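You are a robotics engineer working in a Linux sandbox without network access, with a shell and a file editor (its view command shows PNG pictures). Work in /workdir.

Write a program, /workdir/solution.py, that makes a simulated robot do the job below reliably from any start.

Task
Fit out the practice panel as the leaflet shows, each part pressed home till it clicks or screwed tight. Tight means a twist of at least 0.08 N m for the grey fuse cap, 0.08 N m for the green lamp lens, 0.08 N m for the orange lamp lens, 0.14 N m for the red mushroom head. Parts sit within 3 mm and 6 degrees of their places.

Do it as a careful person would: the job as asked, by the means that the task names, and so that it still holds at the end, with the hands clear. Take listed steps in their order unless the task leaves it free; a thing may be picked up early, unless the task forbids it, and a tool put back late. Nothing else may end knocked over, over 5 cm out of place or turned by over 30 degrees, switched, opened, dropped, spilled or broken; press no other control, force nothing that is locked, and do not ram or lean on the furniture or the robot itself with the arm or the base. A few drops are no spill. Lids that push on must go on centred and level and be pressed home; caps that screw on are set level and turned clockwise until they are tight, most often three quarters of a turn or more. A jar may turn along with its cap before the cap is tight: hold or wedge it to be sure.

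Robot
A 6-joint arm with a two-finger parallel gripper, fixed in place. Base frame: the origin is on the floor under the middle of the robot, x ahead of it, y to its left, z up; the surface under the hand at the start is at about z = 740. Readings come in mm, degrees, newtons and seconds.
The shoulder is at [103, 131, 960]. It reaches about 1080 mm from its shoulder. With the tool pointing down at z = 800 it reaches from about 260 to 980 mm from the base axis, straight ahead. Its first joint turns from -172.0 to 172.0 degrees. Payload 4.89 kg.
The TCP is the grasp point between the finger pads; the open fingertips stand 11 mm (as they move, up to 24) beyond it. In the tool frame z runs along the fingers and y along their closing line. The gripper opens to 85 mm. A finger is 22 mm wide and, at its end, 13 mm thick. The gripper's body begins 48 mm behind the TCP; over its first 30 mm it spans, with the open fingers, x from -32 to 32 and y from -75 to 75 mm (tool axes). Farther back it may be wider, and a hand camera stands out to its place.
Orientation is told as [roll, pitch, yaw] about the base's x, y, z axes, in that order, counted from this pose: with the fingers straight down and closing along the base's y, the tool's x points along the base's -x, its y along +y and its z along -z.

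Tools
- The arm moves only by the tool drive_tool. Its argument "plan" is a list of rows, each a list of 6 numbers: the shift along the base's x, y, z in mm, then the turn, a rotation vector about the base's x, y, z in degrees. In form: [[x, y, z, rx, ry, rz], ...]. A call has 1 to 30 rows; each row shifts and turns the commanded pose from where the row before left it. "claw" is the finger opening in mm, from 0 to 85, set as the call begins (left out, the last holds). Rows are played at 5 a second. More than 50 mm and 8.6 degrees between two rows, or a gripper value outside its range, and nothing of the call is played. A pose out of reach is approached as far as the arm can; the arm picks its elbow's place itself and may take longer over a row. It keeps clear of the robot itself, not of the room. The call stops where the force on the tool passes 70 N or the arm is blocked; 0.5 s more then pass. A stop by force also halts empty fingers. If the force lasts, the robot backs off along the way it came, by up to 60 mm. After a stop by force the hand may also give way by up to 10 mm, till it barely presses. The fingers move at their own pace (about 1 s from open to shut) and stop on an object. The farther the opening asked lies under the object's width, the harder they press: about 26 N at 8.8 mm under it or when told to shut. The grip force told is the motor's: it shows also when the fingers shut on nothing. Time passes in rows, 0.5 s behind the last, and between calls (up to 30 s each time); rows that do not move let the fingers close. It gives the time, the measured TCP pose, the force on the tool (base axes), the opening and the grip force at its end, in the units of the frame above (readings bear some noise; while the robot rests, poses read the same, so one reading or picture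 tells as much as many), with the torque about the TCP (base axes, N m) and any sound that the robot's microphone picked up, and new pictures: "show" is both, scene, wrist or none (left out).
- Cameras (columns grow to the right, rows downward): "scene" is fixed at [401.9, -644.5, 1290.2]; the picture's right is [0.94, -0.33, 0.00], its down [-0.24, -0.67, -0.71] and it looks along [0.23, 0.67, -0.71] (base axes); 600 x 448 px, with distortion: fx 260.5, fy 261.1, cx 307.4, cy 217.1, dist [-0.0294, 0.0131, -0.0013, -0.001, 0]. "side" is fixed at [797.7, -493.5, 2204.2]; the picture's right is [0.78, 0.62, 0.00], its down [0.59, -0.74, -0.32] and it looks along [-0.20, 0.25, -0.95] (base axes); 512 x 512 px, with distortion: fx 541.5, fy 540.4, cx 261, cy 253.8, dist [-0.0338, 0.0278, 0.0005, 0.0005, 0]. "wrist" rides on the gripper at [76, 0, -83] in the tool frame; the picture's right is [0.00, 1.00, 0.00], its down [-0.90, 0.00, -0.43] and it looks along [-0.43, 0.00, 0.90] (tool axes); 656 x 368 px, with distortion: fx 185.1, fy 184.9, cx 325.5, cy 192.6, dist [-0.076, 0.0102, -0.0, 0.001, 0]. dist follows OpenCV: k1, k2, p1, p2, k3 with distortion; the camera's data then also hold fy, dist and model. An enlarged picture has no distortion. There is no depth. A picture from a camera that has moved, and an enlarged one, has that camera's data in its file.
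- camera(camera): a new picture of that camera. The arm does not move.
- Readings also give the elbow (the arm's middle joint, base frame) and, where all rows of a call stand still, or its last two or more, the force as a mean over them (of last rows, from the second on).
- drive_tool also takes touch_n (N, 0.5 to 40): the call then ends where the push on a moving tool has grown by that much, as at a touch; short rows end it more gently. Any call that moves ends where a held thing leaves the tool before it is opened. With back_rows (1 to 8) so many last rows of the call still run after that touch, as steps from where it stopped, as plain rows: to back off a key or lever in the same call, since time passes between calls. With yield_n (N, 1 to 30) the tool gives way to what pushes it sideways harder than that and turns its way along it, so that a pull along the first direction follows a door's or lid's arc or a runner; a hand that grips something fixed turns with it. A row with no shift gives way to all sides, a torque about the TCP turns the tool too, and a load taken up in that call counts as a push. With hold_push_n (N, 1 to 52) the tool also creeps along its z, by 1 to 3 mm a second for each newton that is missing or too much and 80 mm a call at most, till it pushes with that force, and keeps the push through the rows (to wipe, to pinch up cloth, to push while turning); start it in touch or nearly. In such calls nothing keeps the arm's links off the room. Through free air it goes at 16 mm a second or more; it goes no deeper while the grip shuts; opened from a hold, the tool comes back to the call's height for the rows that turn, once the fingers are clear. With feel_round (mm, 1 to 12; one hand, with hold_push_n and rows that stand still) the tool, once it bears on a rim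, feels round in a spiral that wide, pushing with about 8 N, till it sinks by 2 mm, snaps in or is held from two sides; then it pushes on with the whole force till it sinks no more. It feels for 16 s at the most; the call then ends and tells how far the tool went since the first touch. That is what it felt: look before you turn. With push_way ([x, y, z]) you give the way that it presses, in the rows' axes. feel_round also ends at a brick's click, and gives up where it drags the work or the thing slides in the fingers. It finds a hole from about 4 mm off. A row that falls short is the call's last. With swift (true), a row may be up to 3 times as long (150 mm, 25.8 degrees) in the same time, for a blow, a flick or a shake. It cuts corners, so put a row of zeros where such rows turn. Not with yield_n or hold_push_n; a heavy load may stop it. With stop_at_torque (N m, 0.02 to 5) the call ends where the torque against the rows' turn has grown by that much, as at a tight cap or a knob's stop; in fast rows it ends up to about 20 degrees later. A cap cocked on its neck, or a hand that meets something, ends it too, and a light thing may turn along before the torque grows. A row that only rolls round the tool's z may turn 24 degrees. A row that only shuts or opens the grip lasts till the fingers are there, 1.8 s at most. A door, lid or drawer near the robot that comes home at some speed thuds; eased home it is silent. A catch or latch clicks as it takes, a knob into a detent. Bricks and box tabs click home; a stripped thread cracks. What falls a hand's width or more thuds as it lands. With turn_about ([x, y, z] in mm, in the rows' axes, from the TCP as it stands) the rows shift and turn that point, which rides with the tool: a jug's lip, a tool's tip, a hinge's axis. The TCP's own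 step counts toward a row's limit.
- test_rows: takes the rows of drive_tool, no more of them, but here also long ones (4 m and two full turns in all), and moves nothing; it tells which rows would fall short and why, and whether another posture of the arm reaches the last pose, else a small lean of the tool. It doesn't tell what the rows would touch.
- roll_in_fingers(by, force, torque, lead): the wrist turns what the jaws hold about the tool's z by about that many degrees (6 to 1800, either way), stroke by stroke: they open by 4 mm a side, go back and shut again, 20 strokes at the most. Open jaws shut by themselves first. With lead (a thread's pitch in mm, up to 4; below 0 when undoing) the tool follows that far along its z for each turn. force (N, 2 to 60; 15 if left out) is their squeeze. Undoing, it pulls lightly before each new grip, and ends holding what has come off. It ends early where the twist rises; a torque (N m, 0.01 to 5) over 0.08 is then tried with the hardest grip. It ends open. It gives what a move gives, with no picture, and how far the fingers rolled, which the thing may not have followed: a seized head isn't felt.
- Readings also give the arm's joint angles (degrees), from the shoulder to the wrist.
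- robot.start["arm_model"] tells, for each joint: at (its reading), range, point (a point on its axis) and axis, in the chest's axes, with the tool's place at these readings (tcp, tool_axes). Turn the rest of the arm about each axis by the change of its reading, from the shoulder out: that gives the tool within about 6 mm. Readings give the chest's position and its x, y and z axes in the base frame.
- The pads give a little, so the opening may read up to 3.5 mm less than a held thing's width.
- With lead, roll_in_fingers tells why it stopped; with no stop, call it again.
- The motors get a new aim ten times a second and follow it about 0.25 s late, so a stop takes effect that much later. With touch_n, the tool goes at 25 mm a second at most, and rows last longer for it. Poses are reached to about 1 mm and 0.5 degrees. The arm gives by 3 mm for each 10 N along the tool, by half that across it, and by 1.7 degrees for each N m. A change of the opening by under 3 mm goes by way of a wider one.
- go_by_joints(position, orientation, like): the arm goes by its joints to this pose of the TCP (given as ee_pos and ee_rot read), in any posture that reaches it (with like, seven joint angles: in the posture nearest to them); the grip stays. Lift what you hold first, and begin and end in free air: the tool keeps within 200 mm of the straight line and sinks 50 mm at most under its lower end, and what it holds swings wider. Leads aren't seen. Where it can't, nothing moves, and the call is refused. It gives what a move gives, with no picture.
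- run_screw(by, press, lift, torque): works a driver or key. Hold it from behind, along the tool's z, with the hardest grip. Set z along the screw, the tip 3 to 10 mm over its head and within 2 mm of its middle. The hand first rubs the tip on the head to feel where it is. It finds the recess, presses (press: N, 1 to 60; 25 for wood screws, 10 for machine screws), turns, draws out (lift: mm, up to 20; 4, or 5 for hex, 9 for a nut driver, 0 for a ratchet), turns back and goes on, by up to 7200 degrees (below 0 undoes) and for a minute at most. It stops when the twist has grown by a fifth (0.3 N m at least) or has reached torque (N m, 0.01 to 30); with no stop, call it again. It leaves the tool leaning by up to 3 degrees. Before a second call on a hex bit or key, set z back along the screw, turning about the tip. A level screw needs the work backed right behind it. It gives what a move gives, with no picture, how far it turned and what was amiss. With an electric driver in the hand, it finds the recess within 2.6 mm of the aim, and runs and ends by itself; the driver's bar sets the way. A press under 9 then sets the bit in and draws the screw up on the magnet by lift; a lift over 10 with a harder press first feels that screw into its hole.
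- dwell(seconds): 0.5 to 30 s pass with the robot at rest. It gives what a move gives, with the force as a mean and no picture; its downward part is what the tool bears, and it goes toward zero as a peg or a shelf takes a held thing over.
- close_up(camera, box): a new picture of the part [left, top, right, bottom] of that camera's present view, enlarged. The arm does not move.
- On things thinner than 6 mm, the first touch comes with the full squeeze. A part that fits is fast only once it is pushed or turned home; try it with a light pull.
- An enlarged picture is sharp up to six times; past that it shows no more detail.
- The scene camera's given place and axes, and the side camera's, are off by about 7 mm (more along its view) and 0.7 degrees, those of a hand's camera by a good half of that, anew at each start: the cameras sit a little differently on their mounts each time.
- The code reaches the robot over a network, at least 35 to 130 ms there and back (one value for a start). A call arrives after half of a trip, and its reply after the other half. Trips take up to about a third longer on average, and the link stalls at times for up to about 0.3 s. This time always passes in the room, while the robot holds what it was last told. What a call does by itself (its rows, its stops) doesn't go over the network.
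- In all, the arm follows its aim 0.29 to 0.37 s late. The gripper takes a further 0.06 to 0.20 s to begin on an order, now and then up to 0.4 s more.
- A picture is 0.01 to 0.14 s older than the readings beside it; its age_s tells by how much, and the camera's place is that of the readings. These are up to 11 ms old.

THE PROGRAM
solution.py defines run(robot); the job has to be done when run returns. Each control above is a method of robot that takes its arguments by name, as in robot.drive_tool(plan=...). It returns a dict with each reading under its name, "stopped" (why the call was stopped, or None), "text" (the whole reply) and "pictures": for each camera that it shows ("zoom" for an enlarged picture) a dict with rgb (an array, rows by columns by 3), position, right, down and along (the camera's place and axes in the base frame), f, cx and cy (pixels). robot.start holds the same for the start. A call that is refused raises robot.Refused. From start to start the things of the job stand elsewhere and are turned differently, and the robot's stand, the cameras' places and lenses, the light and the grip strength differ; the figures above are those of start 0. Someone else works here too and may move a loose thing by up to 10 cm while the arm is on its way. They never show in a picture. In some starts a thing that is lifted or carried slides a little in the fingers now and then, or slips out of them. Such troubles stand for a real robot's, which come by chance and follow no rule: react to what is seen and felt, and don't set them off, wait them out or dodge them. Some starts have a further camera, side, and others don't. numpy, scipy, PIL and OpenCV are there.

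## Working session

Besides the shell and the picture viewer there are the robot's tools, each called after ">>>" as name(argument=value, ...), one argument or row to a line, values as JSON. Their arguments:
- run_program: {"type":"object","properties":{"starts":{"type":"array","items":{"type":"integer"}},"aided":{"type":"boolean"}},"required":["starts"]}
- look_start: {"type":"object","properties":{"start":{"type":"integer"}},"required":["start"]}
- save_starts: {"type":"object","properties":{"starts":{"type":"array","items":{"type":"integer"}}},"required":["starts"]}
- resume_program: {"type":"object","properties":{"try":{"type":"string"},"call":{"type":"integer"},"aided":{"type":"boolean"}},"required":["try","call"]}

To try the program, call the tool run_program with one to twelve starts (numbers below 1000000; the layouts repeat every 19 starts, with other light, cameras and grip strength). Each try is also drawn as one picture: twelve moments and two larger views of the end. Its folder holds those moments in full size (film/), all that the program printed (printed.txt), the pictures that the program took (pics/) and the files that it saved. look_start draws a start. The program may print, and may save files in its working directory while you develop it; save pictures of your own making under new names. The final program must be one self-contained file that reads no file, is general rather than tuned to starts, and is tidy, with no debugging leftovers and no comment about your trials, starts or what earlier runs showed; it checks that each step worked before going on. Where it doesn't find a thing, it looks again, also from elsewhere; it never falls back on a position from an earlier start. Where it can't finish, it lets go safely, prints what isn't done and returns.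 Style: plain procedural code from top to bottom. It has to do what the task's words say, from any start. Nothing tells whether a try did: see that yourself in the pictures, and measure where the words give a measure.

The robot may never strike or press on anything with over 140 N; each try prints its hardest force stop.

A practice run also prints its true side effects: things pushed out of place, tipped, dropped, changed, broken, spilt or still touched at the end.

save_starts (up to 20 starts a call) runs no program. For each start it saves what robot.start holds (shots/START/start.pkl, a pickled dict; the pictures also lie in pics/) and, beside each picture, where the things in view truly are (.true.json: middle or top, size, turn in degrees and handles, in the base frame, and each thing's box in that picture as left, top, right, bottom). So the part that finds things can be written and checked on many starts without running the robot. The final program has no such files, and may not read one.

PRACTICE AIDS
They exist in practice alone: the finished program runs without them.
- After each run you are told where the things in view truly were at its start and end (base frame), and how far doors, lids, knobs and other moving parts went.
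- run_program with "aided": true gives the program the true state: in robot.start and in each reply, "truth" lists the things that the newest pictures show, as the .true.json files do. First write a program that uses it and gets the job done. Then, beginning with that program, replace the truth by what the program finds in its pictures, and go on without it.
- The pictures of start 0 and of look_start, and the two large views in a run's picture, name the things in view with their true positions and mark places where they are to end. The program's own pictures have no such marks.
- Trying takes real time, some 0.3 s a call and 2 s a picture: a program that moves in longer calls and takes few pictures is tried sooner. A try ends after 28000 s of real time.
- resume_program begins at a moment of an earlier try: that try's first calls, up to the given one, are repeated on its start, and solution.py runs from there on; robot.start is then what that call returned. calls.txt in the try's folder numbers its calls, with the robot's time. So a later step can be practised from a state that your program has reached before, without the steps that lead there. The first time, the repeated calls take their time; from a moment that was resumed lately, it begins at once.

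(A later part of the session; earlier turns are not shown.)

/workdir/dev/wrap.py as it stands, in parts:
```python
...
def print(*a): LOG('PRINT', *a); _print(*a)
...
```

```bash
cd /workdir; for s in 10; do echo == $s; grep -v ' roll ' runs/016_start$s/log.txt | cut -c1-240 | head -170; done
```

```text
== 10
31s c18 p9 cal [0.80 0.76 0.75 0.73 0.69 0.70 0.78] [563.06 129.83 740.39 0.00 0.00 -0.05] [-3.52 -0.85 1.46 -0.16 0.17 -0.53]
31s c18 p9 leaflet [281.49 17.66 -2.25 0.00 0.00 -6.39]
114s c54 p27 found [0.68 0.73 0.82 0.76 0.74 0.79 0.78 0.75 0.75 0.69 0.72 0.71 0.69 0.79 0.78 0.87 0.81 0.81]
114s c54 p27 grasp power module [733.71 324.57 740.39] 56 68.00
147s c56 p28 hover 0.70 [0.18 0.36 0.00 0.00 0.00 -0.01]
158s c62 p28 gripped 56.00 36.60 [-0.20 0.20 -0.40] [-0.09 -0.03 -0.95 -0.42 -0.14 0.20]
162s c65 p29 grip 28 0.58 0.59 -0.20 0.61 [-0.49 0.17 -0.55] 56.00
169s c70 p29   ! drive_tool None snap [578.00 294.90 819.10] [0.50 0.60 23.10] 56.00
173s c70 p29 push {'yield_n': 2} 0.10 [-0.19 0.12 -0.00 -0.10 -0.15] snap [0.50 0.60 23.10]
177s c73 p30 seated 29 0.73 [-0.13 0.00 -0.14]
177s c73 p30 grasp processor module [758.58 111.93 740.39] 56 68.00
180s c75 p31 hover 0.73 [0.12 0.02 0.00 0.00 0.00 -0.10]
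192s c81 p31 gripped 55.90 37.60 [0.60 -0.70 -0.10] [-1.00 0.15 0.05 -0.02 -0.36 -0.03]
196s c84 p32 grip 31 0.51 0.54 0.21 0.55 [-0.42 -0.14 -0.47] 55.90
204s c89 p32   ! drive_tool None snap [578.00 243.90 820.00] [0.10 0.60 24.50] 55.90
208s c89 p32 push {'yield_n': 2} -0.00 [-0.15 -0.14 -0.00 -0.20 -0.26] snap [0.10 0.60 24.50]
212s c92 p33 seated 32 0.75 [-0.07 0.00 0.48]
212s c92 p33 grasp input module [488.27 515.90 740.39] 56 68.00
215s c94 p34 hover 0.76 [0.06 0.39 0.00 0.00 0.00 0.18]
227s c100 p34 gripped 56.10 36.40 [0.10 0.20 0.00] [0.67 0.91 0.35 -0.26 -0.15 -0.06]
234s c103 p35 grip 34 0.67 0.68 -0.08 0.68 [0.04 -0.02 -0.05] 56.10
242s c108 p35   ! drive_tool None snap [578.10 193.70 820.10] [1.70 1.30 24.60] 56.10
245s c108 p35 push {'yield_n': 2} -0.20 [-0.01 -0.09 -0.00 0.00 -0.05] snap [1.70 1.30 24.60]
249s c111 p36 seated 35 0.81 [0.46 -0.00 0.12]
249s c111 p36 grasp output module [697.22 411.44 740.39] 56 68.00
254s c113 p37 hover 0.76 [0.09 0.20 0.00 0.00 0.00 -0.04]
267s c119 p37 gripped 56.00 36.70 [-0.10 -0.10 -0.50] [-0.31 0.06 -0.35 -0.04 -0.36 -0.18]
267s c120 p37   ! drive_tool stopped in row 5: the held thing left the tool; the commanded pose is now the measured one None [699.10 410.20 864.90] [0.70 -0.50 -0.50] 0.00
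269s c120 p37 PRINT output module: it slipped out of the fingers
283s c127 p40 stale duct cover
283s c127 p40 search False [[0.56 output module] [0.66 output module] [0.77 duct cover]] [[614.76 410.73 755.39] [0.00 1.00 0.00]]
283s c127 p40 shift output module [614.76 410.73 755.39] [0.00 1.00 0.00] 56 56 68.00 50.00
294s c129 p41 hover 0.60 [-0.01 0.03 0.00 0.00 0.00 0.10]
308s c135 p41 gripped 55.90 36.50 [0.60 -0.50 0.60] [-0.38 -0.25 -0.57 -0.14 -0.28 -0.37]
317s c138 p42 grip 41 0.42 0.52 0.24 0.68 [-0.95 0.30 -0.52] 55.90
319s c140 p42   ! drive_tool stopped in row 14: the force on the tool changed by as much as was asked; the commanded pose now lies on the r None [768.50 375.80 780.50] [1.20 -0.40 -0.50] 55.90
322s c140 p42 down [1.20 -0.40 -0.50] [-0.38 -0.28 -0.05 -0.34 -0.14 0.04]
325s c142 p42 grasp output module [774.62 374.72 740.39] 56 68.00
328s c144 p43 hover 0.65 [0.60 -0.08 0.00 0.00 0.00 0.23]
340s c150 p43 gripped 55.90 37.30 [0.30 -0.60 0.00] [0.28 0.36 0.75 0.20 -0.03 -0.03]
346s c153 p44 grip 43 0.49 0.52 -0.26 0.53 [-0.34 0.16 -0.39] 55.90
357s c158 p44 push {'yield_n': 2} 5.52 [-1.47 -0.00 -0.11 -1.60 -0.45] None [-1.20 0.20 23.10]
357s c159 p45 grip 44 0.62 0.63 -0.12 0.64 [-0.52 -0.10 -0.60] 55.90
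375s c160 p45 push {'feel_round': 2.5} 6.57 [-0.57 3.80 -4.91 -0.55 -0.93] None [-0.20 -5.30 8.40]
375s c161 p46 grip 45 0.53 0.37 12.16 0.43 [-7.55 -4.25 -8.95] 55.90
375s c162 p46   ! drive_tool stopped in row 2: the force on the tool changed by as much as was asked; the commanded pose now lies on the ro None [577.70 145.80 828.00] [-0.50 -0.50 -0.60] 55.90
377s c163 p46   ! drive_tool stopped in row 15: it sank and bears again, or is held from two sides; the commanded pose is now the measured  None [576.10 143.80 826.10] [-0.10 -0.30 0.90] 55.90
385s c163 p46 push {'feel_round': 4} 5.43 [-1.97 -0.80 0.38 -2.00 -0.96] None [-0.10 -0.30 0.90]
385s c164 p47 grip 46 0.54 0.57 0.28 0.59 [0.56 0.10 0.74] 55.90
385s c164 p47 PRINT output module: it won't go into its seat
392s c167 p48 grip 47 0.47 0.49 0.22 0.49 [0.04 -0.03 0.18] 55.90
394s c169 p48   ! drive_tool stopped in row 15: the force on the tool changed by as much as was asked; the commanded pose now lies on the r None [776.60 376.00 791.00] [-0.50 -0.50 -0.30] 55.90
398s c169 p48 down [-0.50 -0.50 -0.30] [1.39 0.96 0.30 0.08 0.12 -0.00]
401s c171 p48 grasp output module [776.39 375.96 740.39] 56 68.00
402s c173 p49 hover 0.66 [-0.17 0.07 0.00 0.00 0.00 -0.02]
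414s c179 p49 gripped 56.10 37.40 [-0.90 0.10 0.20] [-0.12 0.17 0.15 0.13 -0.18 0.02]
420s c182 p50 grip 49 0.50 0.50 -0.01 0.52 [-0.45 -0.01 -0.40] 56.10
432s c187 p50 push {'yield_n': 2} 5.42 [-1.37 -0.01 0.10 -1.40 0.05] None [-1.20 0.30 22.30]
432s c188 p51 grip 50 0.62 0.63 0.11 0.61 [-1.31 -0.60 -1.49] 56.10
432s c189 p51   ! drive_tool stopped in row 15: it sank and bears again, or is held from two sides; the commanded pose is now the measured  None [576.30 146.20 825.30] [-0.40 -0.70 1.50] 56.10
446s c189 p51 push {'feel_round': 2.5} 5.25 [-1.77 1.29 -1.69 -1.91 0.48] None [-0.40 -0.70 1.50]
446s c190 p52 grip 51 0.55 0.60 0.29 0.48 [-4.00 -0.42 -5.69] 56.10
453s c195 p52   ! drive_tool stopped in row 15: it sank and bears again, or is held from two sides; the commanded pose is now the measured  None [576.80 143.40 825.80] [-0.40 -1.10 0.50] 56.10
462s c195 p52 push {'feel_round': 4} 6.03 [-1.26 -1.51 1.70 -1.49 0.43] None [-0.40 -1.10 0.50]
462s c196 p53 grip 52 0.62 0.62 0.01 0.62 [0.05 0.06 0.11] 56.10
462s c196 p53 PRINT output module: it won't go into its seat
469s c199 p54 grip 53 0.48 0.48 -0.00 0.49 [-0.29 -0.06 -0.30] 56.10
471s c201 p54   ! drive_tool stopped in row 13: the force on the tool changed by as much as was asked; the commanded pose now lies on the r None [776.80 377.40 789.90] [0.00 -0.70 0.50] 56.10
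474s c201 p54 down [0.00 -0.70 0.50] [1.89 2.43 0.09 -0.16 -0.23 0.40]
478s c203 p54 grasp output module [776.89 377.43 740.39] 56 68.00
479s c205 p55 hover 0.66 [-0.09 0.04 0.00 0.00 0.00 0.39]
490s c211 p55 gripped 55.90 37.40 [-0.60 -0.10 0.60] [0.00 0.24 -0.05 0.10 0.02 0.01]
496s c214 p56 grip 55 0.52 0.51 -0.03 0.52 [-0.37 -0.01 -0.35] 55.90
508s c219 p56 push {'yield_n': 2} 5.42 [-1.37 -0.17 0.20 -1.60 -0.16] None [-3.00 0.30 23.50]
508s c220 p57 grip 56 0.62 0.62 0.06 0.64 [-0.59 -0.29 -0.68] 55.90
508s c221 p57   ! drive_tool stopped in row 15: it sank and bears again, or is held from two sides; the commanded pose is now the measured  None [577.50 145.40 825.70] [0.50 0.00 1.00] 55.90
515s c221 p57 push {'feel_round': 2.5} 5.81 [-0.57 0.63 -0.60 -0.60 -0.15] None [0.50 0.00 1.00]
515s c222 p58 grip 57 0.60 0.61 0.16 0.62 [-0.02 -0.07 0.06] 55.90
521s c227 p58   ! drive_tool stopped in row 15: it sank and bears again, or is held from two sides; the commanded pose is now the measured  None [578.00 144.90 825.60] [-0.90 0.70 1.60] 55.90
530s c227 p58 push {'feel_round': 4} 5.70 [-0.07 0.13 -0.20 -0.10 0.35] None [-0.90 0.70 1.60]
530s c228 p59 grip 58 0.59 0.61 0.18 0.64 [-0.72 -0.38 -0.75] 55.90
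530s c228 p59 PRINT output module: it won't go into its seat
537s c231 p60 grip 59 0.45 0.48 0.16 0.49 [-0.37 -0.16 -0.31] 55.90
539s c233 p60   ! drive_tool stopped in row 16: the force on the tool changed by as much as was asked; the commanded pose now lies on the r None [775.80 372.40 789.80] [0.40 -0.10 -0.10] 55.90
543s c233 p60 down [0.40 -0.10 -0.10] [0.76 -2.61 -0.10 0.00 -0.00 0.00]
546s c235 p60 grasp output module [775.76 372.39 740.39] 56 68.00
548s c237 p61 hover 0.65 [0.28 0.22 0.00 0.00 0.00 -0.04]
559s c243 p61 gripped 56.10 36.70 [0.80 -0.80 1.60] [-0.04 0.19 0.45 0.00 0.00 0.04]
565s c246 p62 grip 61 0.43 0.51 -0.45 0.54 [-0.10 0.01 -0.46] 56.10
577s c251 p62 push {'yield_n': 2} 4.96 [-1.07 -0.42 0.00 -1.30 0.25] None [-2.30 -0.40 24.50]
577s c252 p63 grip 62 0.60 0.61 0.09 0.65 [-0.25 -0.80 -0.74] 56.10
577s c253 p63   ! drive_tool stopped in row 15: it sank and bears again, or is held from two sides; the commanded pose is now the measured  None [576.10 145.70 825.90] [-1.10 -0.70 0.50] 56.10
591s c253 p63 push {'feel_round': 2.5} 5.10 [-1.97 0.88 -1.49 -2.21 0.77] None [-1.10 -0.70 0.50]
591s c254 p64 grip 63 0.57 0.59 0.11 0.48 [-3.87 -1.14 -6.23] 56.10
598s c259 p64   ! drive_tool stopped in row 15: it sank and bears again, or is held from two sides; the commanded pose is now the measured  None [577.40 144.00 826.20] [0.40 -0.60 0.90] 56.10
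608s c259 p64 push {'feel_round': 4} 5.35 [-0.67 -0.82 0.70 -0.40 -0.06] None [0.40 -0.60 0.90]
608s c260 p65 grip 64 0.54 0.55 0.08 0.60 [0.41 -0.44 0.08] 56.10
608s c260 p65 PRINT output module: it won't go into its seat
615s c263 p66 grip 65 0.44 0.45 0.10 0.49 [-0.15 -0.60 -0.54] 56.10
618s c265 p66   ! drive_tool stopped in row 15: the force on the tool changed by as much as was asked; the commanded pose now lies on the r None [777.30 374.60 790.40] [-0.20 0.00 0.50] 56.10
621s c265 p66 down [-0.20 0.00 0.50] [2.30 -0.40 -0.45 0.03 -0.20 -0.40]
624s c267 p66 grasp output module [777.30 374.60 740.39] 56 68.00
626s c269 p67 hover 0.65 [0.07 0.10 0.00 0.00 0.00 -0.45]
638s c275 p67 gripped 55.90 36.20 [-0.30 -0.80 -0.20] [0.53 0.20 -0.15 -0.10 -0.02 0.05]
644s c278 p68 grip 67 0.50 0.53 -0.27 0.55 [-0.15 -0.03 -0.39] 55.90
656s c283 p68 push {'yield_n': 2} 5.31 [-1.27 -0.06 -0.10 -1.40 0.05] None [-2.50 -0.80 22.90]
656s c284 p69 grip 68 0.61 0.63 -0.15 0.64 [-0.50 -0.34 -0.82] 55.90
656s c285 p69   ! drive_tool stopped in row 15: it sank and bears again, or is held from two sides; the commanded pose is now the measured  None [577.50 144.00 825.30] [-1.10 -1.10 2.20] 55.90
671s c285 p69 push {'feel_round': 2.5} 5.50 [-0.57 -0.26 0.20 -0.60 0.24] None [-1.10 -1.10 2.20]
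671s c286 p70 grip 69 0.64 0.64 -0.09 0.65 [0.29 -0.07 0.12] 55.90
677s c291 p70   ! drive_tool stopped in row 15: it sank and bears again, or is held from two sides; the commanded pose is now the measured  None [575.60 143.80 825.10] [1.00 0.70 0.50] 55.90
685s c291 p70 push {'feel_round': 4} 5.36 [-2.47 -0.46 0.20 -2.70 0.24] None [1.00 0.70 0.50]
685s c292 p71 grip 70 0.64 0.65 -0.08 0.66 [0.09 -0.15 -0.11] 55.90
685s c292 p71 PRINT output module: it won't go into its seat
692s c295 p72 grip 71 0.46 0.47 -0.11 0.49 [-0.23 -0.18 -0.45] 55.90
694s c297 p72   ! drive_tool stopped in row 14: the force on the tool changed by as much as was asked; the commanded pose now lies on the r None [774.80 375.10 790.00] [-0.70 -0.10 0.60] 55.90
698s c297 p72 down [-0.70 -0.10 0.60] [-0.74 0.00 0.20 0.06 0.21 0.10]
701s c299 p72 grasp output module [774.26 375.00 740.39] 56 68.00
702s c301 p73 hover 0.64 [-0.22 -0.31 0.00 0.00 0.00 0.11]
714s c307 p73 gripped 55.80 37.10 [-1.20 0.00 0.50] [0.27 -0.39 0.45 0.28 -0.46 -0.01]
720s c310 p74 grip 73 0.50 0.51 -0.19 0.53 [-0.43 0.16 -0.39] 55.80
732s c315 p74 push {'yield_n': 2} 5.42 [-1.47 0.18 0.10 -1.60 0.06] None [-2.30 1.30 23.50]
732s c316 p75 grip 74 0.64 0.64 -0.03 0.64 [-0.26 0.03 -0.22] 55.80
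750s c317 p75 push {'feel_round': 2.5} 5.90 [0.13 -0.02 -0.30 0.30 -0.76] None [-5.70 -1.20 9.00]
750s c318 p76 grip 75 0.50 0.63 0.67 0.63 [-0.17 -0.50 -0.04] 55.80
756s c323 p76   ! drive_tool stopped in row 15: it sank and bears again, or is held from two sides; the commanded pose is now the measured  None [577.40 145.00 826.00] [0.30 -1.80 0.20] 55.80
760s c323 p76 push {'feel_round': 4} 6.27 [-0.67 0.37 -0.90 -0.50 0.15] None [0.30 -1.80 0.20]
760s c324 p77 grip 76 0.61 0.61 -0.04 0.63 [-0.06 0.32 0.15] 55.80
760s c324 p77 PRINT output module: it won't go into its seat
767s c327 p78 grip 77 0.47 0.47 -0.09 0.48 [0.10 0.39 0.32] 55.80
769s c329 p78   ! drive_tool stopped in row 13: the force on the tool changed by as much as was asked; the commanded pose now lies on the r None [775.20 374.00 790.40] [0.40 -0.50 -0.60] 55.80
773s c329 p78 down [0.40 -0.50 -0.60] [0.01 -1.04 0.67 -0.33 0.14 0.10]
775s c331 p78 grasp output module [775.01 373.96 740.39] 56 68.00
777s c333 p79 hover 0.65 [-0.33 -0.17 0.00 0.00 0.00 0.13]
788s c339 p79 gripped 56.00 37.30 [0.50 -0.30 0.20] [0.02 0.20 0.65 -0.02 0.10 0.47]
788s c340 p79   ! drive_tool stopped in row 5: the held thing left the tool; the commanded pose is now the measured one None [775.30 373.70 864.60] [0.00 -0.10 -0.90] 0.00
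790s c340 p79 PRINT output module: it slipped out of the fingers
810s c347 p82 search False [[0.71 output module]] [[831.00 400.71 755.39] [0.00 -1.00 0.00]]
810s c347 p82 shift output module [831.00 400.71 755.39] [0.00 -1.00 0.00] 56 56 68.00 0.00
821s c349 p83 hover 0.70 [-0.21 -0.02 0.00 0.00 0.00 -0.03]
833s c355 p83 gripped 55.90 37.00 [0.90 0.90 2.00] [-0.50 0.52 0.25 -0.18 0.14 0.17]
840s c358 p84 grip 83 0.51 0.52 -0.15 0.66 [-0.49 0.01 0.61] 55.90
842s c360 p84   ! drive_tool stopped in row 13: the force on the tool changed by as much as was asked; the commanded pose now lies on the r None [773.10 372.00 763.30] [0.10 -0.40 0.10] 55.90
846s c360 p84 down [0.10 -0.40 0.10] [-2.04 -3.17 0.10 0.14 0.01 0.00]
849s c362 p84 grasp green terminal block [805.19 -155.70 740.39] 30 42.00
853s c364 p85 hover 0.83 [0.34 0.14 0.00 0.00 0.00 -0.46]
864s c370 p85 gripped 29.80 37.80 [-0.20 1.00 1.10] [-0.53 0.76 0.49 0.06 -0.13 -0.00]
870s c373 p86 grip 85 0.87 0.88 0.11 0.90 [-0.41 0.38 -0.05] 29.80
877s c378 p86   ! drive_tool None snap [570.00 194.20 861.20] [-0.90 -0.80 12.90] 29.80
880s c378 p86 push {'yield_n': 2} 0.10 [-0.11 0.14 -0.20 -0.10 -0.05] snap [-0.90 -0.80 12.90]
884s c381 p87 seated 86 0.83 [-0.10 0.00 0.25]
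884s c381 p87 grasp relay [773.94 24.27 740.39] 28 40.00
889s c383 p88 hover 0.75 [0.14 0.07 0.00 0.00 0.00 1.05]
900s c389 p88 gripped 27.80 37.80 [-0.60 0.10 0.50] [-0.49 -0.34 -0.27 0.05 0.28 0.05]
904s c392 p89 grip 88 0.43 0.67 -2.24 0.69 [-0.31 2.42 -0.37] 27.80
911s c397 p89   ! drive_tool None snap [582.80 79.90 828.60] [1.10 0.10 12.30] 27.80
914s c397 p89 push {'yield_n': 2} 0.87 [-0.21 0.08 -0.10 -0.40 -0.06] snap [1.10 0.10 12.30]
917s c400 p90 seated 89 0.61 [0.08 -0.00 0.77]
917s c400 p90 grasp relay [498.90 -160.81 740.39] 28 40.00
921s c402 p91 hover 0.74 [0.17 0.20 0.00 0.00 0.00 0.66]
932s c408 p91 gripped 28.10 37.80 [-0.70 -0.20 0.50] [-0.57 0.41 0.33 0.27 -0.12 0.12]
936s c411 p92 grip 91 0.61 0.68 -0.34 0.68 [0.03 0.15 -0.27] 28.10
943s c416 p92   ! drive_tool None snap [583.40 30.00 826.60] [1.20 1.20 24.50] 28.10
946s c416 p92 push {'yield_n': 2} 0.16 [0.42 -0.50 0.10 -0.30 -0.15] snap [1.20 1.20 24.50]
950s c419 p93 seated 92 0.64 [0.63 -0.00 0.62]
950s c419 p93 grasp relay [553.19 -371.51 740.39] 28 40.00
955s c421 p94 hover 0.71 [-0.03 0.23 0.00 0.00 0.00 -0.38]
966s c427 p94 gripped 28.00 37.70 [0.40 0.70 1.30] [0.44 -0.22 -0.47 0.26 0.19 -0.13]
971s c430 p95 grip 94 0.63 0.64 0.15 0.67 [-0.62 0.51 -0.22] 28.00
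978s c435 p95   ! drive_tool None snap [583.30 -20.50 825.90] [0.60 1.00 23.60] 28.00
```

```bash
cd /workdir; for s in 10 12; do echo == $s; grep -v ' roll ' runs/016_start$s/log.txt | cut -c1-240 | awk '/grasp duct cover/ {f=1} /grasp fuse/ {f=0} f' | grep -v nowhere; done; for s in 7 13; do echo == $s; grep -v ' roll ' runs/016_start$s/log.txt | cut -c1-240 | awk '/grasp duct cover/ {f=1} /grasp fuse/ {f=0} f' ; done; grep -B3 -A4 PRINT runs/016_start13/log.txt | cut -c1-240 | head -20; sed -n 215,226p runs/016_start6/calls.txt | cut -c1-300
```

```text
== 10
985s c438 p96 grasp duct cover [689.99 512.73 740.39] 31 43.00
990s c440 p97 hover 0.77 [0.53 -0.13 0.00 0.00 0.00 -0.10]
1002s c446 p97 gripped 30.60 38.40 [0.60 0.10 0.60] [1.08 0.40 -0.63 -0.11 0.40 -0.28]
1008s c449 p98 grip 97 0.63 0.65 0.99 0.72 [6.90 -0.08 -0.81] 30.60
1019s c454 p98 push {'yield_n': 2} 3.33 [0.51 -1.28 1.20 0.20 -0.15] None [-0.40 -0.50 8.30]
1019s c455 p99 grip 98 0.62 0.66 1.89 0.69 [3.85 -1.15 0.82] 30.60
1019s c456 p99   ! drive_tool stopped in row 12: it sank and bears again, or is held from two sides; the commanded pose is now the measured  None [645.30 44.70 818.40] [0.40 0.10 0.50] 30.60
1026s c456 p99 push {'feel_round': 2.5} 3.53 [-0.69 1.02 1.40 -0.50 0.24] None [0.40 0.10 0.50]
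1026s c457 p100 grip 99 0.62 0.66 1.72 0.69 [1.09 -1.01 0.84] 30.60
1050s c462 p100 push {'feel_round': 4} 2.91 [0.11 2.52 0.28 -0.91 -2.16] None [-2.80 -7.50 7.50]
1050s c463 p101 grip 100 0.39 0.47 -5.02 0.59 [10.98 3.69 -3.09] 31.90
1063s c469 p101 press 36 0 3.47 None [-8.80 2.70 35.80] None
1066s c472 p101   ! drive_tool stopped in row 3: the force on the tool changed by as much as was asked; the commanded pose now lies on the ro None [645.10 122.40 832.10] [1.20 0.00 2.10] 0.00
1072s c473 p101 press 36 75 4.17 None [2.00 2.10 35.90] None
1081s c477 p101 press 36 -75 -0.03 None [-9.30 2.20 36.10] None
1090s c481 p101 press 48 0 3.27 None [-12.10 0.50 48.40] None
1093s c484 p101   ! drive_tool stopped in row 3: the force on the tool changed by as much as was asked; the commanded pose now lies on the ro None [647.40 120.40 832.10] [-1.00 0.00 1.10] 0.00
1098s c485 p101 press 48 75 3.07 None [1.10 1.00 47.30] None
1104s c489 p101   ! drive_tool stopped in row 6: the force on the tool passed its limit at 70 N (the readings are from after the stop); the c None [646.20 -30.90 824.70] [-1.30 0.50 3.90] 0.00
1105s c489 p101 press 48 -75 0.77 None [-1.30 0.50 3.90] stopped in row 6: the force on the tool passed its limit at 70 N (the readings are from after the stop); the commanded pose is now the measured one
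1107s c491 p102 seated 101 0.83 [0.59 -0.04 4.16]
1107s c491 p102 PRINT duct cover: it isn't home
1113s c495 p103 PRINT duct cover: the hand fell short of its goal
1122s c502 p106 search False [] None
1188s c539 p124 search True [[0.00 duct cover] [0.00 duct cover]] None
1212s c545 p127 search False [] None
1294s c582 p145 search True [[0.33 duct cover] [0.25 duct cover] [0.52 duct cover] [0.30 duct cover] [0.46 duct cover] [0.27 duct cover] [0.33 duct cover] [0.47 duct cover] [0.45 duct cover] [0.37 duct cover]] [[606.71 993.47 744.89] [0.00 
1294s c582 p145 PRINT duct cover: the hand can't get hold of it
== 12
443s c225 p54 grasp duct cover [662.12 552.40 740.08] 31 43.00
450s c227 p55 hover 0.88 [-0.28 -0.60 0.00 0.00 0.00 0.20]
462s c233 p55 gripped 30.80 42.50 [0.70 0.50 0.90] [0.46 -0.40 0.28 0.19 -0.05 -0.01]
470s c236 p56 grip 55 0.68 0.72 0.96 0.73 [0.28 -1.23 0.11] 30.80
481s c241 p56 push {'yield_n': 2} 0.70 [0.11 0.14 -0.00 0.00 -0.12] None [0.70 0.10 9.50]
481s c242 p57 grip 56 0.69 0.71 0.94 0.74 [4.57 -1.81 -0.99] 30.80
481s c243 p57   ! drive_tool None snap [596.30 95.20 816.30] [-0.10 -0.20 0.00] 38.80
494s c248 p57 press 36 0 1.18 None [-9.40 0.50 33.20] None
503s c252 p57 press 36 75 0.68 None [-9.50 -0.40 34.90] None
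512s c256 p57 press 36 -75 0.58 None [-8.90 1.80 34.80] None
521s c260 p57 press 48 0 0.78 None [-9.90 2.30 48.30] None
529s c264 p57 press 48 75 0.58 None [-9.50 -0.60 47.50] None
538s c268 p57 press 48 -75 0.68 None [-11.40 2.20 48.60] None
540s c270 p58 seated 57 0.81 [-0.05 0.00 0.17]
540s c270 p58 PRINT duct cover: it isn't home
549s c277 p61 search False [] None
610s c313 p79 search True [[0.11 duct cover] [0.00 duct cover] [0.00 duct cover] [0.00 duct cover] [0.00 duct cover]] None
640s c320 p82 search False [] None
712s c356 p100 search True [[0.31 duct cover] [0.20 duct cover] [0.51 duct cover] [0.25 duct cover] [0.26 duct cover] [0.31 duct cover] [0.00 duct cover] [0.47 duct cover] [0.37 duct cover]] [[557.02 1046.37 744.58] [0.00 0.00 1.00]]
712s c356 p100 PRINT duct cover: the hand can't get hold of it
== 7
483s c242 p57 grasp duct cover [809.49 351.20 740.30] 31 43.00
489s c244 p58 hover 0.87 [0.32 -0.39 0.00 0.00 0.00 0.10]
501s c250 p58 gripped 31.00 20.60 [1.50 -0.10 0.30] [0.89 0.09 -0.05 0.00 0.20 -0.09]
509s c253 p59 grip 58 0.69 0.73 1.02 0.73 [0.36 -0.84 -0.22] 31.00
519s c258 p59 push {'yield_n': 2} 1.72 [0.29 0.14 0.00 -0.30 0.12] None [-0.60 -0.40 10.20]
519s c259 p60 grip 59 0.73 0.74 -0.31 0.74 [0.01 0.35 -0.04] 31.00
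519s c260 p60   ! drive_tool None snap [746.30 -5.30 816.20] [0.30 0.50 -0.40] 39.10
533s c265 p60 press 36 0 0.85 None [-10.30 2.20 34.60] None
541s c269 p60 press 36 75 0.65 None [-10.30 2.70 35.40] None
550s c273 p60 press 36 -75 0.45 None [-10.10 0.70 36.50] None
559s c277 p60 press 48 0 0.65 None [-13.10 2.60 49.70] None
567s c281 p60 press 48 75 0.45 None [-12.10 3.00 45.90] None
576s c285 p60 press 48 -75 0.35 None [-14.50 0.70 48.70] None
577s c287 p61 seated 60 0.31 [0.18 0.00 -0.07]
== 13
595s c267 p63 grasp duct cover [757.30 -3.56 740.56] 31 38.00
598s c269 p64 hover 0.87 [0.28 -1.13 0.00 0.00 0.00 -0.04]
607s c273 p64 gripped 30.80 24.60 [0.70 0.40 -0.30] [0.01 -0.21 -0.11 -0.09 0.11 0.16]
610s c276 p65 grip 64 0.68 0.71 0.84 0.72 [-0.29 -1.29 0.42] 30.80
621s c281 p65 push {'yield_n': 2} 0.80 [0.39 -0.22 0.00 0.10 -0.10] None [-0.40 -0.10 11.00]
621s c282 p66 grip 65 0.73 0.76 0.81 0.76 [4.47 -1.60 -1.09] 30.80
631s c288 p66   ! drive_tool None snap [695.30 -204.50 823.40] [-8.40 5.10 34.90] 0.00
634s c288 p66 press 36 0 -0.71 snap [-8.40 5.10 34.90] None
636s c290 p67 seated 66 0.52 [0.50 -0.00 1.47]
347s c168 p45 seated 44 0.87 [0.12 0.00 0.55]
347s c168 p45 shift relay [743.29 -138.70 761.06] [0.00 0.00 1.00] 28 28 35.00 20.00
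385s c171 p46 hover 0.36 [0.39 -1.50 0.00 0.00 0.00 -1.91]
385s c171 p46 PRINT relay: it isn't where it was seen
398s c178 p49 search False [[0.51 relay] [0.00 relay] [0.00 relay] [0.26 relay] [0.00 relay]] [[743.42 -138.99 761.06] [0.00 0.00 1.00]]
398s c178 p49 shift relay [743.42 -138.99 761.06] [0.00 0.00 1.00] 28 28 35.00 10.00
430s c180 p50 hover 0.56 [0.24 -0.75 0.00 0.00 0.00 -0.71]
440s c186 p50 gripped 28.00 24.80 [0.30 -0.30 -0.10] [0.19 -0.19 -0.13 -0.09 0.20 -0.24]
--
1280s c484 p94   ! roll_in_fingers the twist at the wrist rose to the torque asked for None [548.40 -104.20 807.00] [-0.20 -0.20 -1.00] 45.20
1292s c484 p94 roll 721.00 2 -77.29 [0.42 0.23 -0.29] 45.20 None the twist at the wrist rose to the torque asked for
1294s c486 p95 seated 94 0.80 [0.12 -0.10 -1.04]
1294s c486 p95 PRINT All parts are fitted.
215 457.5 s drive_tool
216 458.8 s drive_tool
217 460.2 s drive_tool
218 461.6 s drive_tool
219 464.5 s drive_tool
220 464.6 s close_up
221 472.1 s drive_tool
222 472.2 s close_up
223 474.0 s drive_tool
224 475.6 s drive_tool
225 477.3 s drive_tool
226 478.7 s drive_tool
```

```bash
cd /workdir; ls runs/016_start6 runs/016_start6/film; python3 -c "
from PIL import Image
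im=Image.open('runs/016_start6/film.png'); print(im.size)"; grep -n "snap\|cover" runs/01[24]_start*/log.txt | grep -A6 "grasp duct" | cut -c1-200 | head -50
```

```text
runs/016_start6:
calls.txt
dbg.pkl
film
film.png
log.txt
pics
printed.txt
solution.py

runs/016_start6/film:
00_0s.png
01_51s.png
02_89s.png
03_163s.png
04_231s.png
05_326s.png
06_507s.png
07_698s.png
08_917s.png
09_1097s.png
10_1289s.png
11_1496s.png
(1280, 1000)
runs/012_start0/log.txt:87:480s c257 p69 grasp duct cover [764.52 359.34 741.23] False 31 43.00 0.00
runs/012_start0/log.txt:95:532s c283 p72   ! drive_tool None snap [597.70 -55.80 823.30] [-7.60 1.60 27.20] 0.00
runs/012_start0/log.txt:96:536s c283 p72 press -1.48 snap [-7.60 1.60 27.20] None
runs/012_start0/log.txt:193:1164s c498 p104 PRINT Not done: duct cover
runs/012_start3/log.txt:9:183s c72 p30   ! drive_tool None snap [376.80 581.80 825.50] [-2.20 -0.30 23.90] 55.70
runs/012_start3/log.txt:10:187s c72 p30 push {'yield_n': 2} 5.00 [-0.26 0.35 0.21 0.07 -0.07] snap [-2.20 -0.30 23.90] None
runs/012_start3/log.txt:17:219s c92 p34   ! drive_tool None snap [412.10 546.70 820.30] [-2.20 -0.80 22.80] 56.20
--
runs/012_start3/log.txt:90:537s c265 p69 grasp duct cover [294.66 848.46 740.20] False 31 43.00 0.00
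runs/012_start3/log.txt:98:591s c290 p72   ! drive_tool None snap [602.20 454.70 823.40] [-7.50 -3.80 27.10] 0.00
runs/012_start3/log.txt:99:595s c290 p72 press -0.35 snap [-7.50 -3.80 27.10] None
runs/012_start3/log.txt:151:970s c394 p85 PRINT Not done: duct cover, fuse, fuse, fuse cap, fuse cap
runs/014_start1/log.txt:9:216s c101 p30   ! drive_tool None snap [578.00 146.10 819.40] [-1.70 1.50 24.80] 56.20
runs/014_start1/log.txt:10:219s c101 p30 push {'yield_n': 2} -0.10 [-1.53 1.53 -0.00 -0.10 -0.14] snap [-1.70 1.50 24.80] None
runs/014_start1/log.txt:17:260s c125 p34   ! drive_tool None snap [578.00 96.20 819.70] [-0.50 0.90 24.30] 56.20
--
runs/014_start1/log.txt:91:629s c341 p70 grasp duct cover [746.88 182.92 740.20] False 31 43.00 0.00
runs/014_start1/log.txt:97:660s c360 p73   ! drive_tool None snap [646.40 -105.80 816.00] [-0.70 0.50 -0.30] 39.20
runs/014_start1/log.txt:192:1348s c598 p102 PRINT Not done: duct cover
runs/014_start11/log.txt:9:229s c103 p30   ! drive_tool None snap [728.20 194.50 820.50] [-0.10 0.30 23.40] 56.10
runs/014_start11/log.txt:10:232s c103 p30 push {'yield_n': 2} 0.10 [-0.41 -1.66 0.00 -0.00 -0.44] snap [-0.10 0.30 23.40] None
runs/014_start11/log.txt:17:273s c127 p34   ! drive_tool None snap [728.20 144.10 819.90] [-0.80 1.00 24.40] 56.10
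runs/014_start11/log.txt:18:277s c127 p34 push {'yield_n': 2} -0.20 [-0.36 -1.28 0.10 0.10 -0.04] snap [-0.80 1.00 24.40] None
--
runs/014_start11/log.txt:97:678s c353 p72 grasp duct cover [766.78 386.07 740.20] False 31 43.00 0.00
runs/014_start11/log.txt:103:715s c374 p75   ! drive_tool None snap [796.30 -54.30 816.10] [-0.30 0.20 -1.00] 39.40
runs/014_start11/log.txt:199:1429s c622 p107 PRINT Not done: duct cover
runs/014_start2/log.txt:9:212s c101 p30   ! drive_tool None snap [628.00 296.30 820.20] [-1.40 -0.10 23.10] 56.30
runs/014_start2/log.txt:10:216s c101 p30 push {'yield_n': 2} -0.20 [0.85 0.79 -0.00 0.10 0.28] snap [-1.40 -0.10 23.10] None
runs/014_start2/log.txt:28:329s c158 p41   ! drive_tool None snap [627.80 244.20 819.60] [-1.40 0.10 24.20] 56.00
runs/014_start2/log.txt:29:333s c158 p41 push {'yield_n': 2} -0.00 [0.64 -0.84 0.10 -0.10 -0.12] snap [-1.40 0.10 24.20] None
--
runs/014_start2/log.txt:106:747s c389 p80 grasp duct cover [805.40 390.45 740.35] False 31 43.00 0.00
runs/014_start2/log.txt:112:796s c414 p83   ! drive_tool None snap [695.80 46.60 823.30] [-8.30 0.80 27.10] 0.00
runs/014_start2/log.txt:113:800s c414 p83 press -0.59 snap [-8.30 0.80 27.10] None
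runs/014_start5/log.txt:9:220s c102 p31   ! drive_tool None snap [627.90 246.60 818.90] [-0.40 0.50 22.90] 56.00
runs/014_start5/log.txt:10:224s c102 p31 push {'yield_n': 2} 0.10 [-0.89 0.50 -0.00 0.00 -0.15] snap [-0.40 0.50 22.90] None
runs/014_start5/log.txt:17:260s c126 p35   ! drive_tool None snap [628.00 195.80 819.90] [-1.60 2.00 24.60] 55.90
runs/014_start5/log.txt:18:264s c126 p35 push {'yield_n': 2} -0.10 [-0.75 0.04 0.10 0.00 0.15] snap [-1.60 2.00 24.60] None
--
runs/014_start5/log.txt:90:628s c336 p70 grasp duct cover [565.75 513.76 740.00] False 31 43.00 0.00
runs/014_start5/log.txt:96:674s c361 p73   ! drive_tool None snap [696.00 -1.70 823.50] [-6.40 -0.70 26.90] 0.10
runs/014_start5/log.txt:97:677s c361 p73 press -0.05 snap [-6.40 -0.70 26.90] None
runs/014_start8/log.txt:9:215s c101 p30   ! drive_tool None snap [628.00 194.40 819.80] [2.10 0.00 23.40] 55.80
runs/014_start8/log.txt:10:219s c101 p30 push {'yield_n': 2} 0.10 [0.64 0.11 0.10 0.10 -0.20] snap [2.10 0.00 23.40] None
runs/014_start8/log.txt:17:258s c125 p34   ! drive_tool None snap [628.00 146.90 819.60] [-1.80 -1.20 23.30] 56.00
runs/014_start8/log.txt:18:262s c125 p34 push {'yield_n': 2} 0.00 [0.64 1.70 -0.10 -0.20 0.20] snap [-1.80 -1.20 23.30] None
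--
runs/014_start8/log.txt:80:578s c309 p67 grasp duct cover [830.61 361.99 739.93] False 31 43.00 0.00
runs/014_start8/log.txt:88:642s c339 p70   ! drive_tool None snap [694.90 -53.20 823.50] [-8.00 2.40 27.40] 0.10
```

View /workdir/runs/016_start6/film.png

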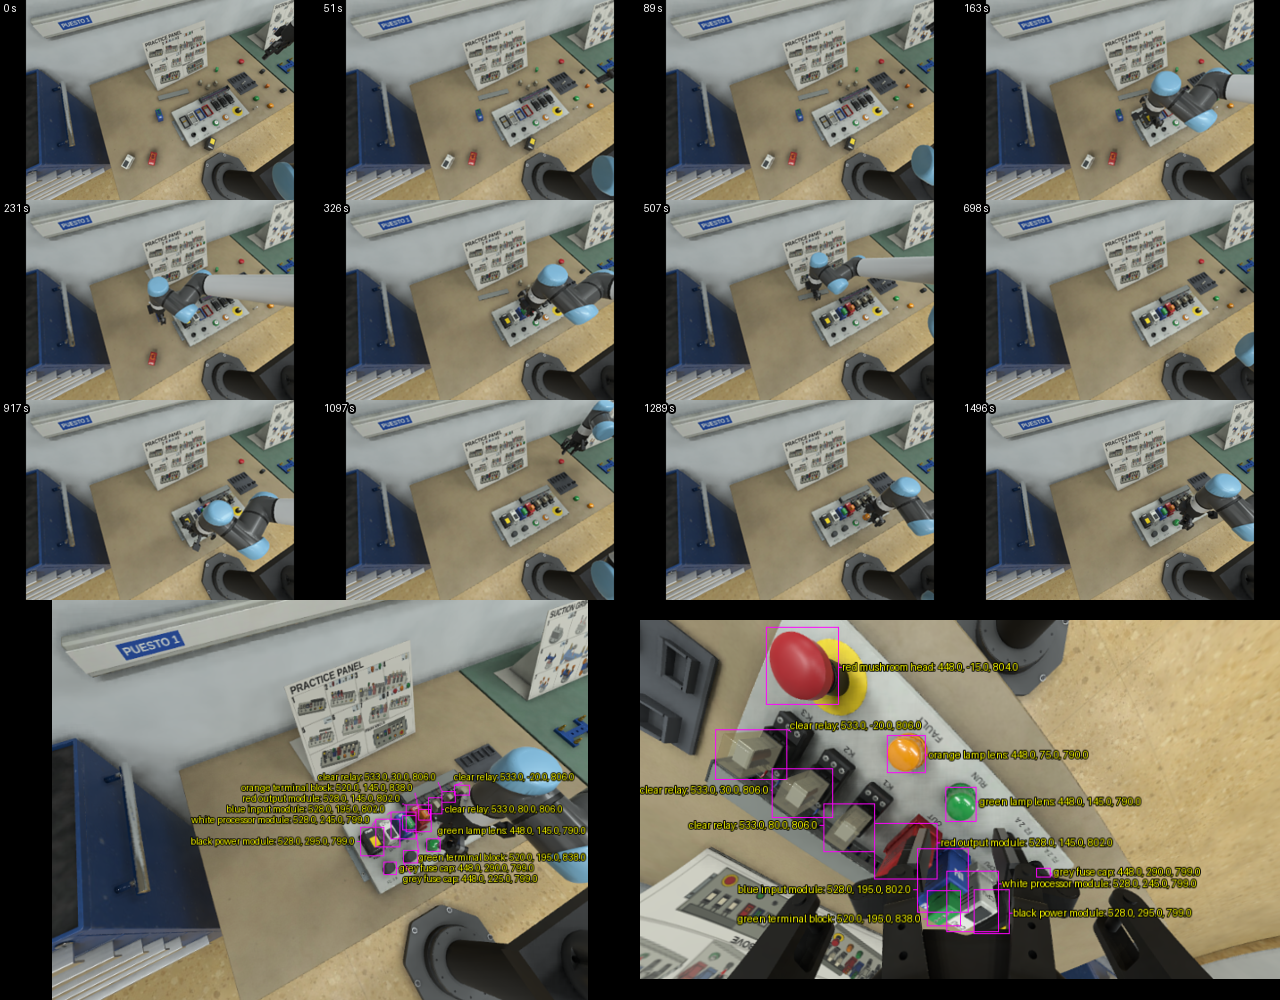

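```bash
cd /workdir; sed -n 91,104p runs/014_start1/log.txt | cut -c1-220; sed -n 97,110p runs/014_start11/log.txt | cut -c1-220;  grep -A12 "grasp duct" runs/014_start9/log.txt | cut -c1-220; cat runs/015_start1/solution.py; tail -5 runs/015_start1/calls.txt; sed -n 355,366p runs/014_start1/calls.txt
```

```text
629s c341 p70 grasp duct cover [746.88 182.92 740.20] False 31 43.00 0.00
634s c344 p71 hover 0.88 [-0.02 -0.00 0.00 0.00 0.00 -0.14]
642s c348 p71 gripped 31.20 35.50 [0.30 0.10 0.10] [0.04 -0.22 -0.04 -0.09 -0.03 -0.10]
645s c351 p72 lifted 71 0.59 [0.29 -1.88 0.75] 30.70
650s c354 p73 over seat 72 0.56 [-1.08 -3.67 2.45] 30.70
660s c359 p73 push {'yield_n': 2} 0.60 [-0.78 -0.44 -0.00 -0.10 -0.04] None [-0.70 0.20 9.50] None
660s c360 p73   ! drive_tool None snap [646.40 -105.80 816.00] [-0.70 0.50 -0.30] 39.20
671s c364 p73 press 0.85 None [-6.50 2.70 28.00] None
674s c367 p74 seated 73 0.52 1.48
674s c367 p74 grasp fuse [423.72 -154.83 740.20] False 9.80 21.80 0.00
679s c370 p75 hover 0.64 [-0.04 0.07 0.00 0.00 0.00 20.07]
688s c375 p75 gripped 9.90 35.00 [0.40 0.50 0.10] [0.22 0.06 0.25 -0.26 0.15 0.10]
692s c378 p76 lifted 75 0.57 [-1.57 3.76 2.56] 9.90
696s c381 p77 over seat 76 0.78 [-1.54 2.46 0.78] 9.90
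678s c353 p72 grasp duct cover [766.78 386.07 740.20] False 31 43.00 0.00
684s c356 p73 hover 0.88 [-0.29 0.02 0.00 0.00 0.00 -0.07]
696s c362 p73 gripped 30.80 29.00 [-0.50 0.30 0.30] [0.51 0.30 0.06 -0.21 0.07 -0.35]
699s c365 p74 lifted 73 0.63 [0.41 0.06 -0.63] 30.80
705s c368 p75 over seat 74 0.79 [0.77 -0.84 -0.28] 30.80
715s c373 p75 push {'yield_n': 2} 0.50 [0.04 0.19 0.10 0.20 0.16] None [-1.90 -0.60 11.10] None
715s c374 p75   ! drive_tool None snap [796.30 -54.30 816.10] [-0.30 0.20 -1.00] 39.40
726s c378 p75 press 1.06 None [-8.00 1.90 27.80] None
730s c381 p76 seated 75 0.49 1.81
730s c381 p76 grasp fuse [769.77 -427.29 740.20] False 9.80 21.80 0.00
735s c384 p77 hover 0.69 [0.11 -0.20 0.00 0.00 0.00 -42.45]
746s c390 p77 gripped 10.00 28.20 [-0.50 -0.80 -0.50] [-0.08 -0.11 -0.64 -0.07 -0.21 0.10]
749s c393 p78 lifted 77 0.57 [-5.26 8.75 3.05] 10.00
756s c396 p79 over seat 78 0.58 [-7.85 12.23 4.71] 10.00
550s c273 p59 grasp duct cover [913.50 38.20 740.11] False 31 43.00 0.00
555s c276 p60 hover 0.87 [-0.12 0.66 0.00 0.00 0.00 0.00]
567s c282 p60 gripped 31.00 23.10 [0.60 0.00 0.90] [-0.58 0.44 0.15 -0.10 -0.01 -0.14]
570s c285 p61 lifted 60 0.49 [0.54 0.65 -0.92] 31.00
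575s c288 p62 over seat 61 0.51 [1.79 3.36 -3.62] 31.00
586s c293 p62 push {'yield_n': 2} 0.50 [0.85 0.13 -0.30 0.10 0.05] None [0.10 0.10 8.20] None
586s c294 p62   ! drive_tool None snap [795.90 -103.60 816.00] [0.30 -0.10 -0.10] 39.30
598s c298 p62 press 1.05 None [-7.50 2.90 29.30] None
601s c301 p63 seated 62 0.48 0.86
601s c301 p63 grasp fuse [608.46 -232.28 740.11] True 9.80 16.80 0.00
636s c304 p64 hover 0.57 [-0.14 0.35 0.00 0.00 0.00 -5.85]
648s c310 p64 gripped 9.50 22.60 [0.30 -0.30 0.50] [-0.12 -0.36 0.85 -0.00 -0.10 0.00]
651s c313 p65 lifted 64 0.61 [3.96 -8.35 -4.99] 9.50
def run(robot):
    def go(rows,**k):
        r=robot.drive_tool(plan=rows,**k); print(k,r['ee_pos'],r['force'],r.get('heard'),str(r['stopped'])[:40]); return r
    Z=[0]*6
    print(robot.start['ee_pos'])
    for f in (28,32,36,40,45):
        r=go([Z]*10,hold_push_n=f)
        if r.get('heard'): break
    go([[0,0,20,0,0,0]]*2)
361 665.6 s drive_tool
362 667.3 s drive_tool
363 670.1 s drive_tool
364 672.8 s drive_tool
365 673.8 s drive_tool
355 652.9 s drive_tool
356 654.2 s drive_tool
357 655.5 s drive_tool
358 656.8 s drive_tool
359 659.8 s drive_tool
360 661.5 s drive_tool
361 663.0 s drive_tool
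362 664.7 s drive_tool
363 667.5 s drive_tool
364 670.9 s drive_tool
365 672.4 s drive_tool
366 674.0 s dwell
```

```bash
cd /workdir; cat > solution.py <<'E'
def run(robot):
    def go(rows,**k):
        r=robot.drive_tool(plan=rows,**k); print(k,r['ee_pos'],r['force'],r['gripper_width'],r.get('heard'),str(r['stopped'])[:60]); return r
    def tr():
        r=robot.camera(camera='side') if 'side' in robot.start.get('pictures',{}) else robot.camera(camera='scene')
        r2=robot.camera(camera='wrist')
        for q in (r,r2):
            T=q.get('truth') or []
            T=T.get('things',T) if isinstance(T,dict) else T
            print([t for t in T if 'duct' in str(t)], q.get('heard'))
    Z=[0]*6
    print(robot.start.get('ee_pos'),robot.start.get('force'),robot.start.keys())
    tr()
    r=go([Z]*2,claw=39); print(r['text'][-400:])
    tr()
    go([Z]*2,claw=0)
    for i in range(8): go([[0,0,1,0,0,0],Z,Z,Z])
    tr()
E
```

```text
(no output)
```

>>> resume_program(
  try="016_start6",
  call=251,
  aided=true,
)

```text
start 6: the program ran to its end; ended at 546 s after 16 calls; force stops 0; side effects: cp lid is still touched; picture: runs/017_start6/film.png
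truly, at the start (base frame, mm): white fuse middle [585.0, -194.0, 765.0], turned -69.0 degrees; white fuse middle [415.0, -137.0, 759.0], turned 165.0 degrees; black power module middle [371.0, 237.0, 769.0], turned 36.0 degrees; white processor module middle [481.0, 638.0, 769.0], turned -143.0 degrees; blue input module middle [627.0, 404.0, 772.0], turned 83.0 degrees; red output module middle [441.0, 527.0, 772.0], turned 51.0 degrees; green terminal block middle [760.0, -114.0, 752.0], turned -133.0 degrees; orange terminal block middle [496.0, -336.0, 752.0], turned -151.0 degrees; clear relay middle [666.0, 32.0, 760.0], turned 36.0 degrees; clear relay middle [717.0, 59.0, 760.0], turned 64.0 degrees; clear relay middle [667.0, -30.0, 760.0], turned 76.0 degrees; grey fuse cap middle [424.0, -407.0, 754.0], turned -66.0 degrees; grey fuse cap middle [602.0, -404.0, 754.0], turned 31.0 degrees; green lamp lens middle [460.0, -200.0, 751.0], turned 4.0 degrees; orange lamp lens middle [383.0, -242.0, 751.0], turned -60.0 degrees; red mushroom head middle [741.0, -330.0, 754.0], turned 20.0 degrees
truly, at the end (base frame, mm): white fuse middle [585.0, -194.0, 765.0], turned -69.0 degrees; white fuse middle [415.0, -137.0, 759.0], turned 165.0 degrees; black power module middle [528.0, 295.0, 799.0], turned -90.0 degrees; white processor module middle [528.0, 245.0, 799.0], turned -90.0 degrees; blue input module middle [528.0, 195.0, 802.0], turned -90.0 degrees; red output module middle [528.0, 145.0, 802.0], turned -90.0 degrees; green terminal block middle [520.0, 195.0, 838.0], turned -90.0 degrees; orange terminal block middle [520.0, 145.0, 838.0], turned -90.0 degrees; clear relay middle [534.0, 80.0, 806.0], turned -90.0 degrees; clear relay middle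 [533.0, -20.0, 806.0], turned -90.0 degrees; clear relay middle [533.0, 30.0, 806.0], turned 90.0 degrees; grey fuse cap middle [424.0, -407.0, 754.0], turned -66.0 degrees; grey fuse cap middle [602.0, -404.0, 754.0], turned 31.0 degrees; green lamp lens middle [460.0, -200.0, 751.0], turned 4.0 degrees; orange lamp lens middle [383.0, -242.0, 751.0], turned -60.0 degrees; red mushroom head middle [741.0, -330.0, 754.0], turned 20.0 degrees
[596.3, 44.8, 816.0] [-0.5, -0.1, 10.8] dict_keys(['stopped', 'text', 't', 'ee_pos', 'ee_rot', 'force', 'ft_torque', 'gripper_width', 'finger_force', 'joint angles', 'elbow', 'chest position', 'chest axes', '1.11 times; it has an f, cx and cy of its own', 'truth', 'pictures', 'arm_model'])
[] None
[] None
{'claw': 39} [596.3, 44.8, 816.2] [0.2, 0.3, 0.0] 39.0 snap None
1.2, 1.4, -90.1]
force: [0.2, 0.3, 0.0]
mean force: [0.19, 0.07, -0.02]
ft_torque: [-0.03, -0.04, -0.01]
gripper_width: 39.0
finger_force: 0.0
joint angles: [-10.2, 22.7, 0.0, 115.3, 136.5, 88.8, 79.9]
elbow: [224.8, -21.3, 1350.8]
joints allow a turn about the tool's z of: [90.0, -250.0]
chest position: [0.1, -0.1, 960.0]
chest axes: [[1.0, 0.0, 0.0], [0.0, 1.0, 0.0], [0.0, 0.0, 1.0]]
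heard: snap
[] None
[] None
{'claw': 0} [596.3, 44.8, 816.2] [-0.9, -0.3, 0.0] 31.3 None None
{} [596.3, 44.8, 816.2] [-0.3, -1.3, 9.2] 31.3 None None
{} [596.3, 44.8, 816.2] [0.8, -0.1, 7.0] 31.3 None None
{} [596.3, 44.8, 816.2] [2.5, -0.7, 4.6] 31.3 None None
{} [596.3, 44.8, 816.2] [3.0, -0.6, 2.9] 31.3 None None
{} [596.3, 44.8, 816.2] [3.7, -1.6, -0.1] 31.3 None None
{} [596.3, 44.8, 816.2] [3.4, -1.4, -2.6] 31.3 None None
{} [596.3, 44.8, 816.3] [4.1, -1.3, -5.0] 31.3 None None
{} [596.1, 44.9, 819.3] [0.5, -0.2, 0.7] 31.3 pop None
[] None
[] None
```

```bash
cd /workdir; cat > solution.py <<'E'
def run(robot):
    def go(rows,**k):
        r=robot.drive_tool(plan=rows,**k); print(k,r['ee_pos'],r['force'],r['gripper_width'],r.get('heard'),str(r['stopped'])[:160]); return r
    Z=[0]*6
    print(robot.start.get('ee_pos'),robot.start.get('force'))
    r=go([Z]*11,hold_push_n=25,feel_round=2.5); print(r['text'][:500],'...',r['text'][-200:])
    for i in range(9):
        r=go([[0,0,1,0,0,0],Z,Z,Z])
E
```

```text
(no output)
```

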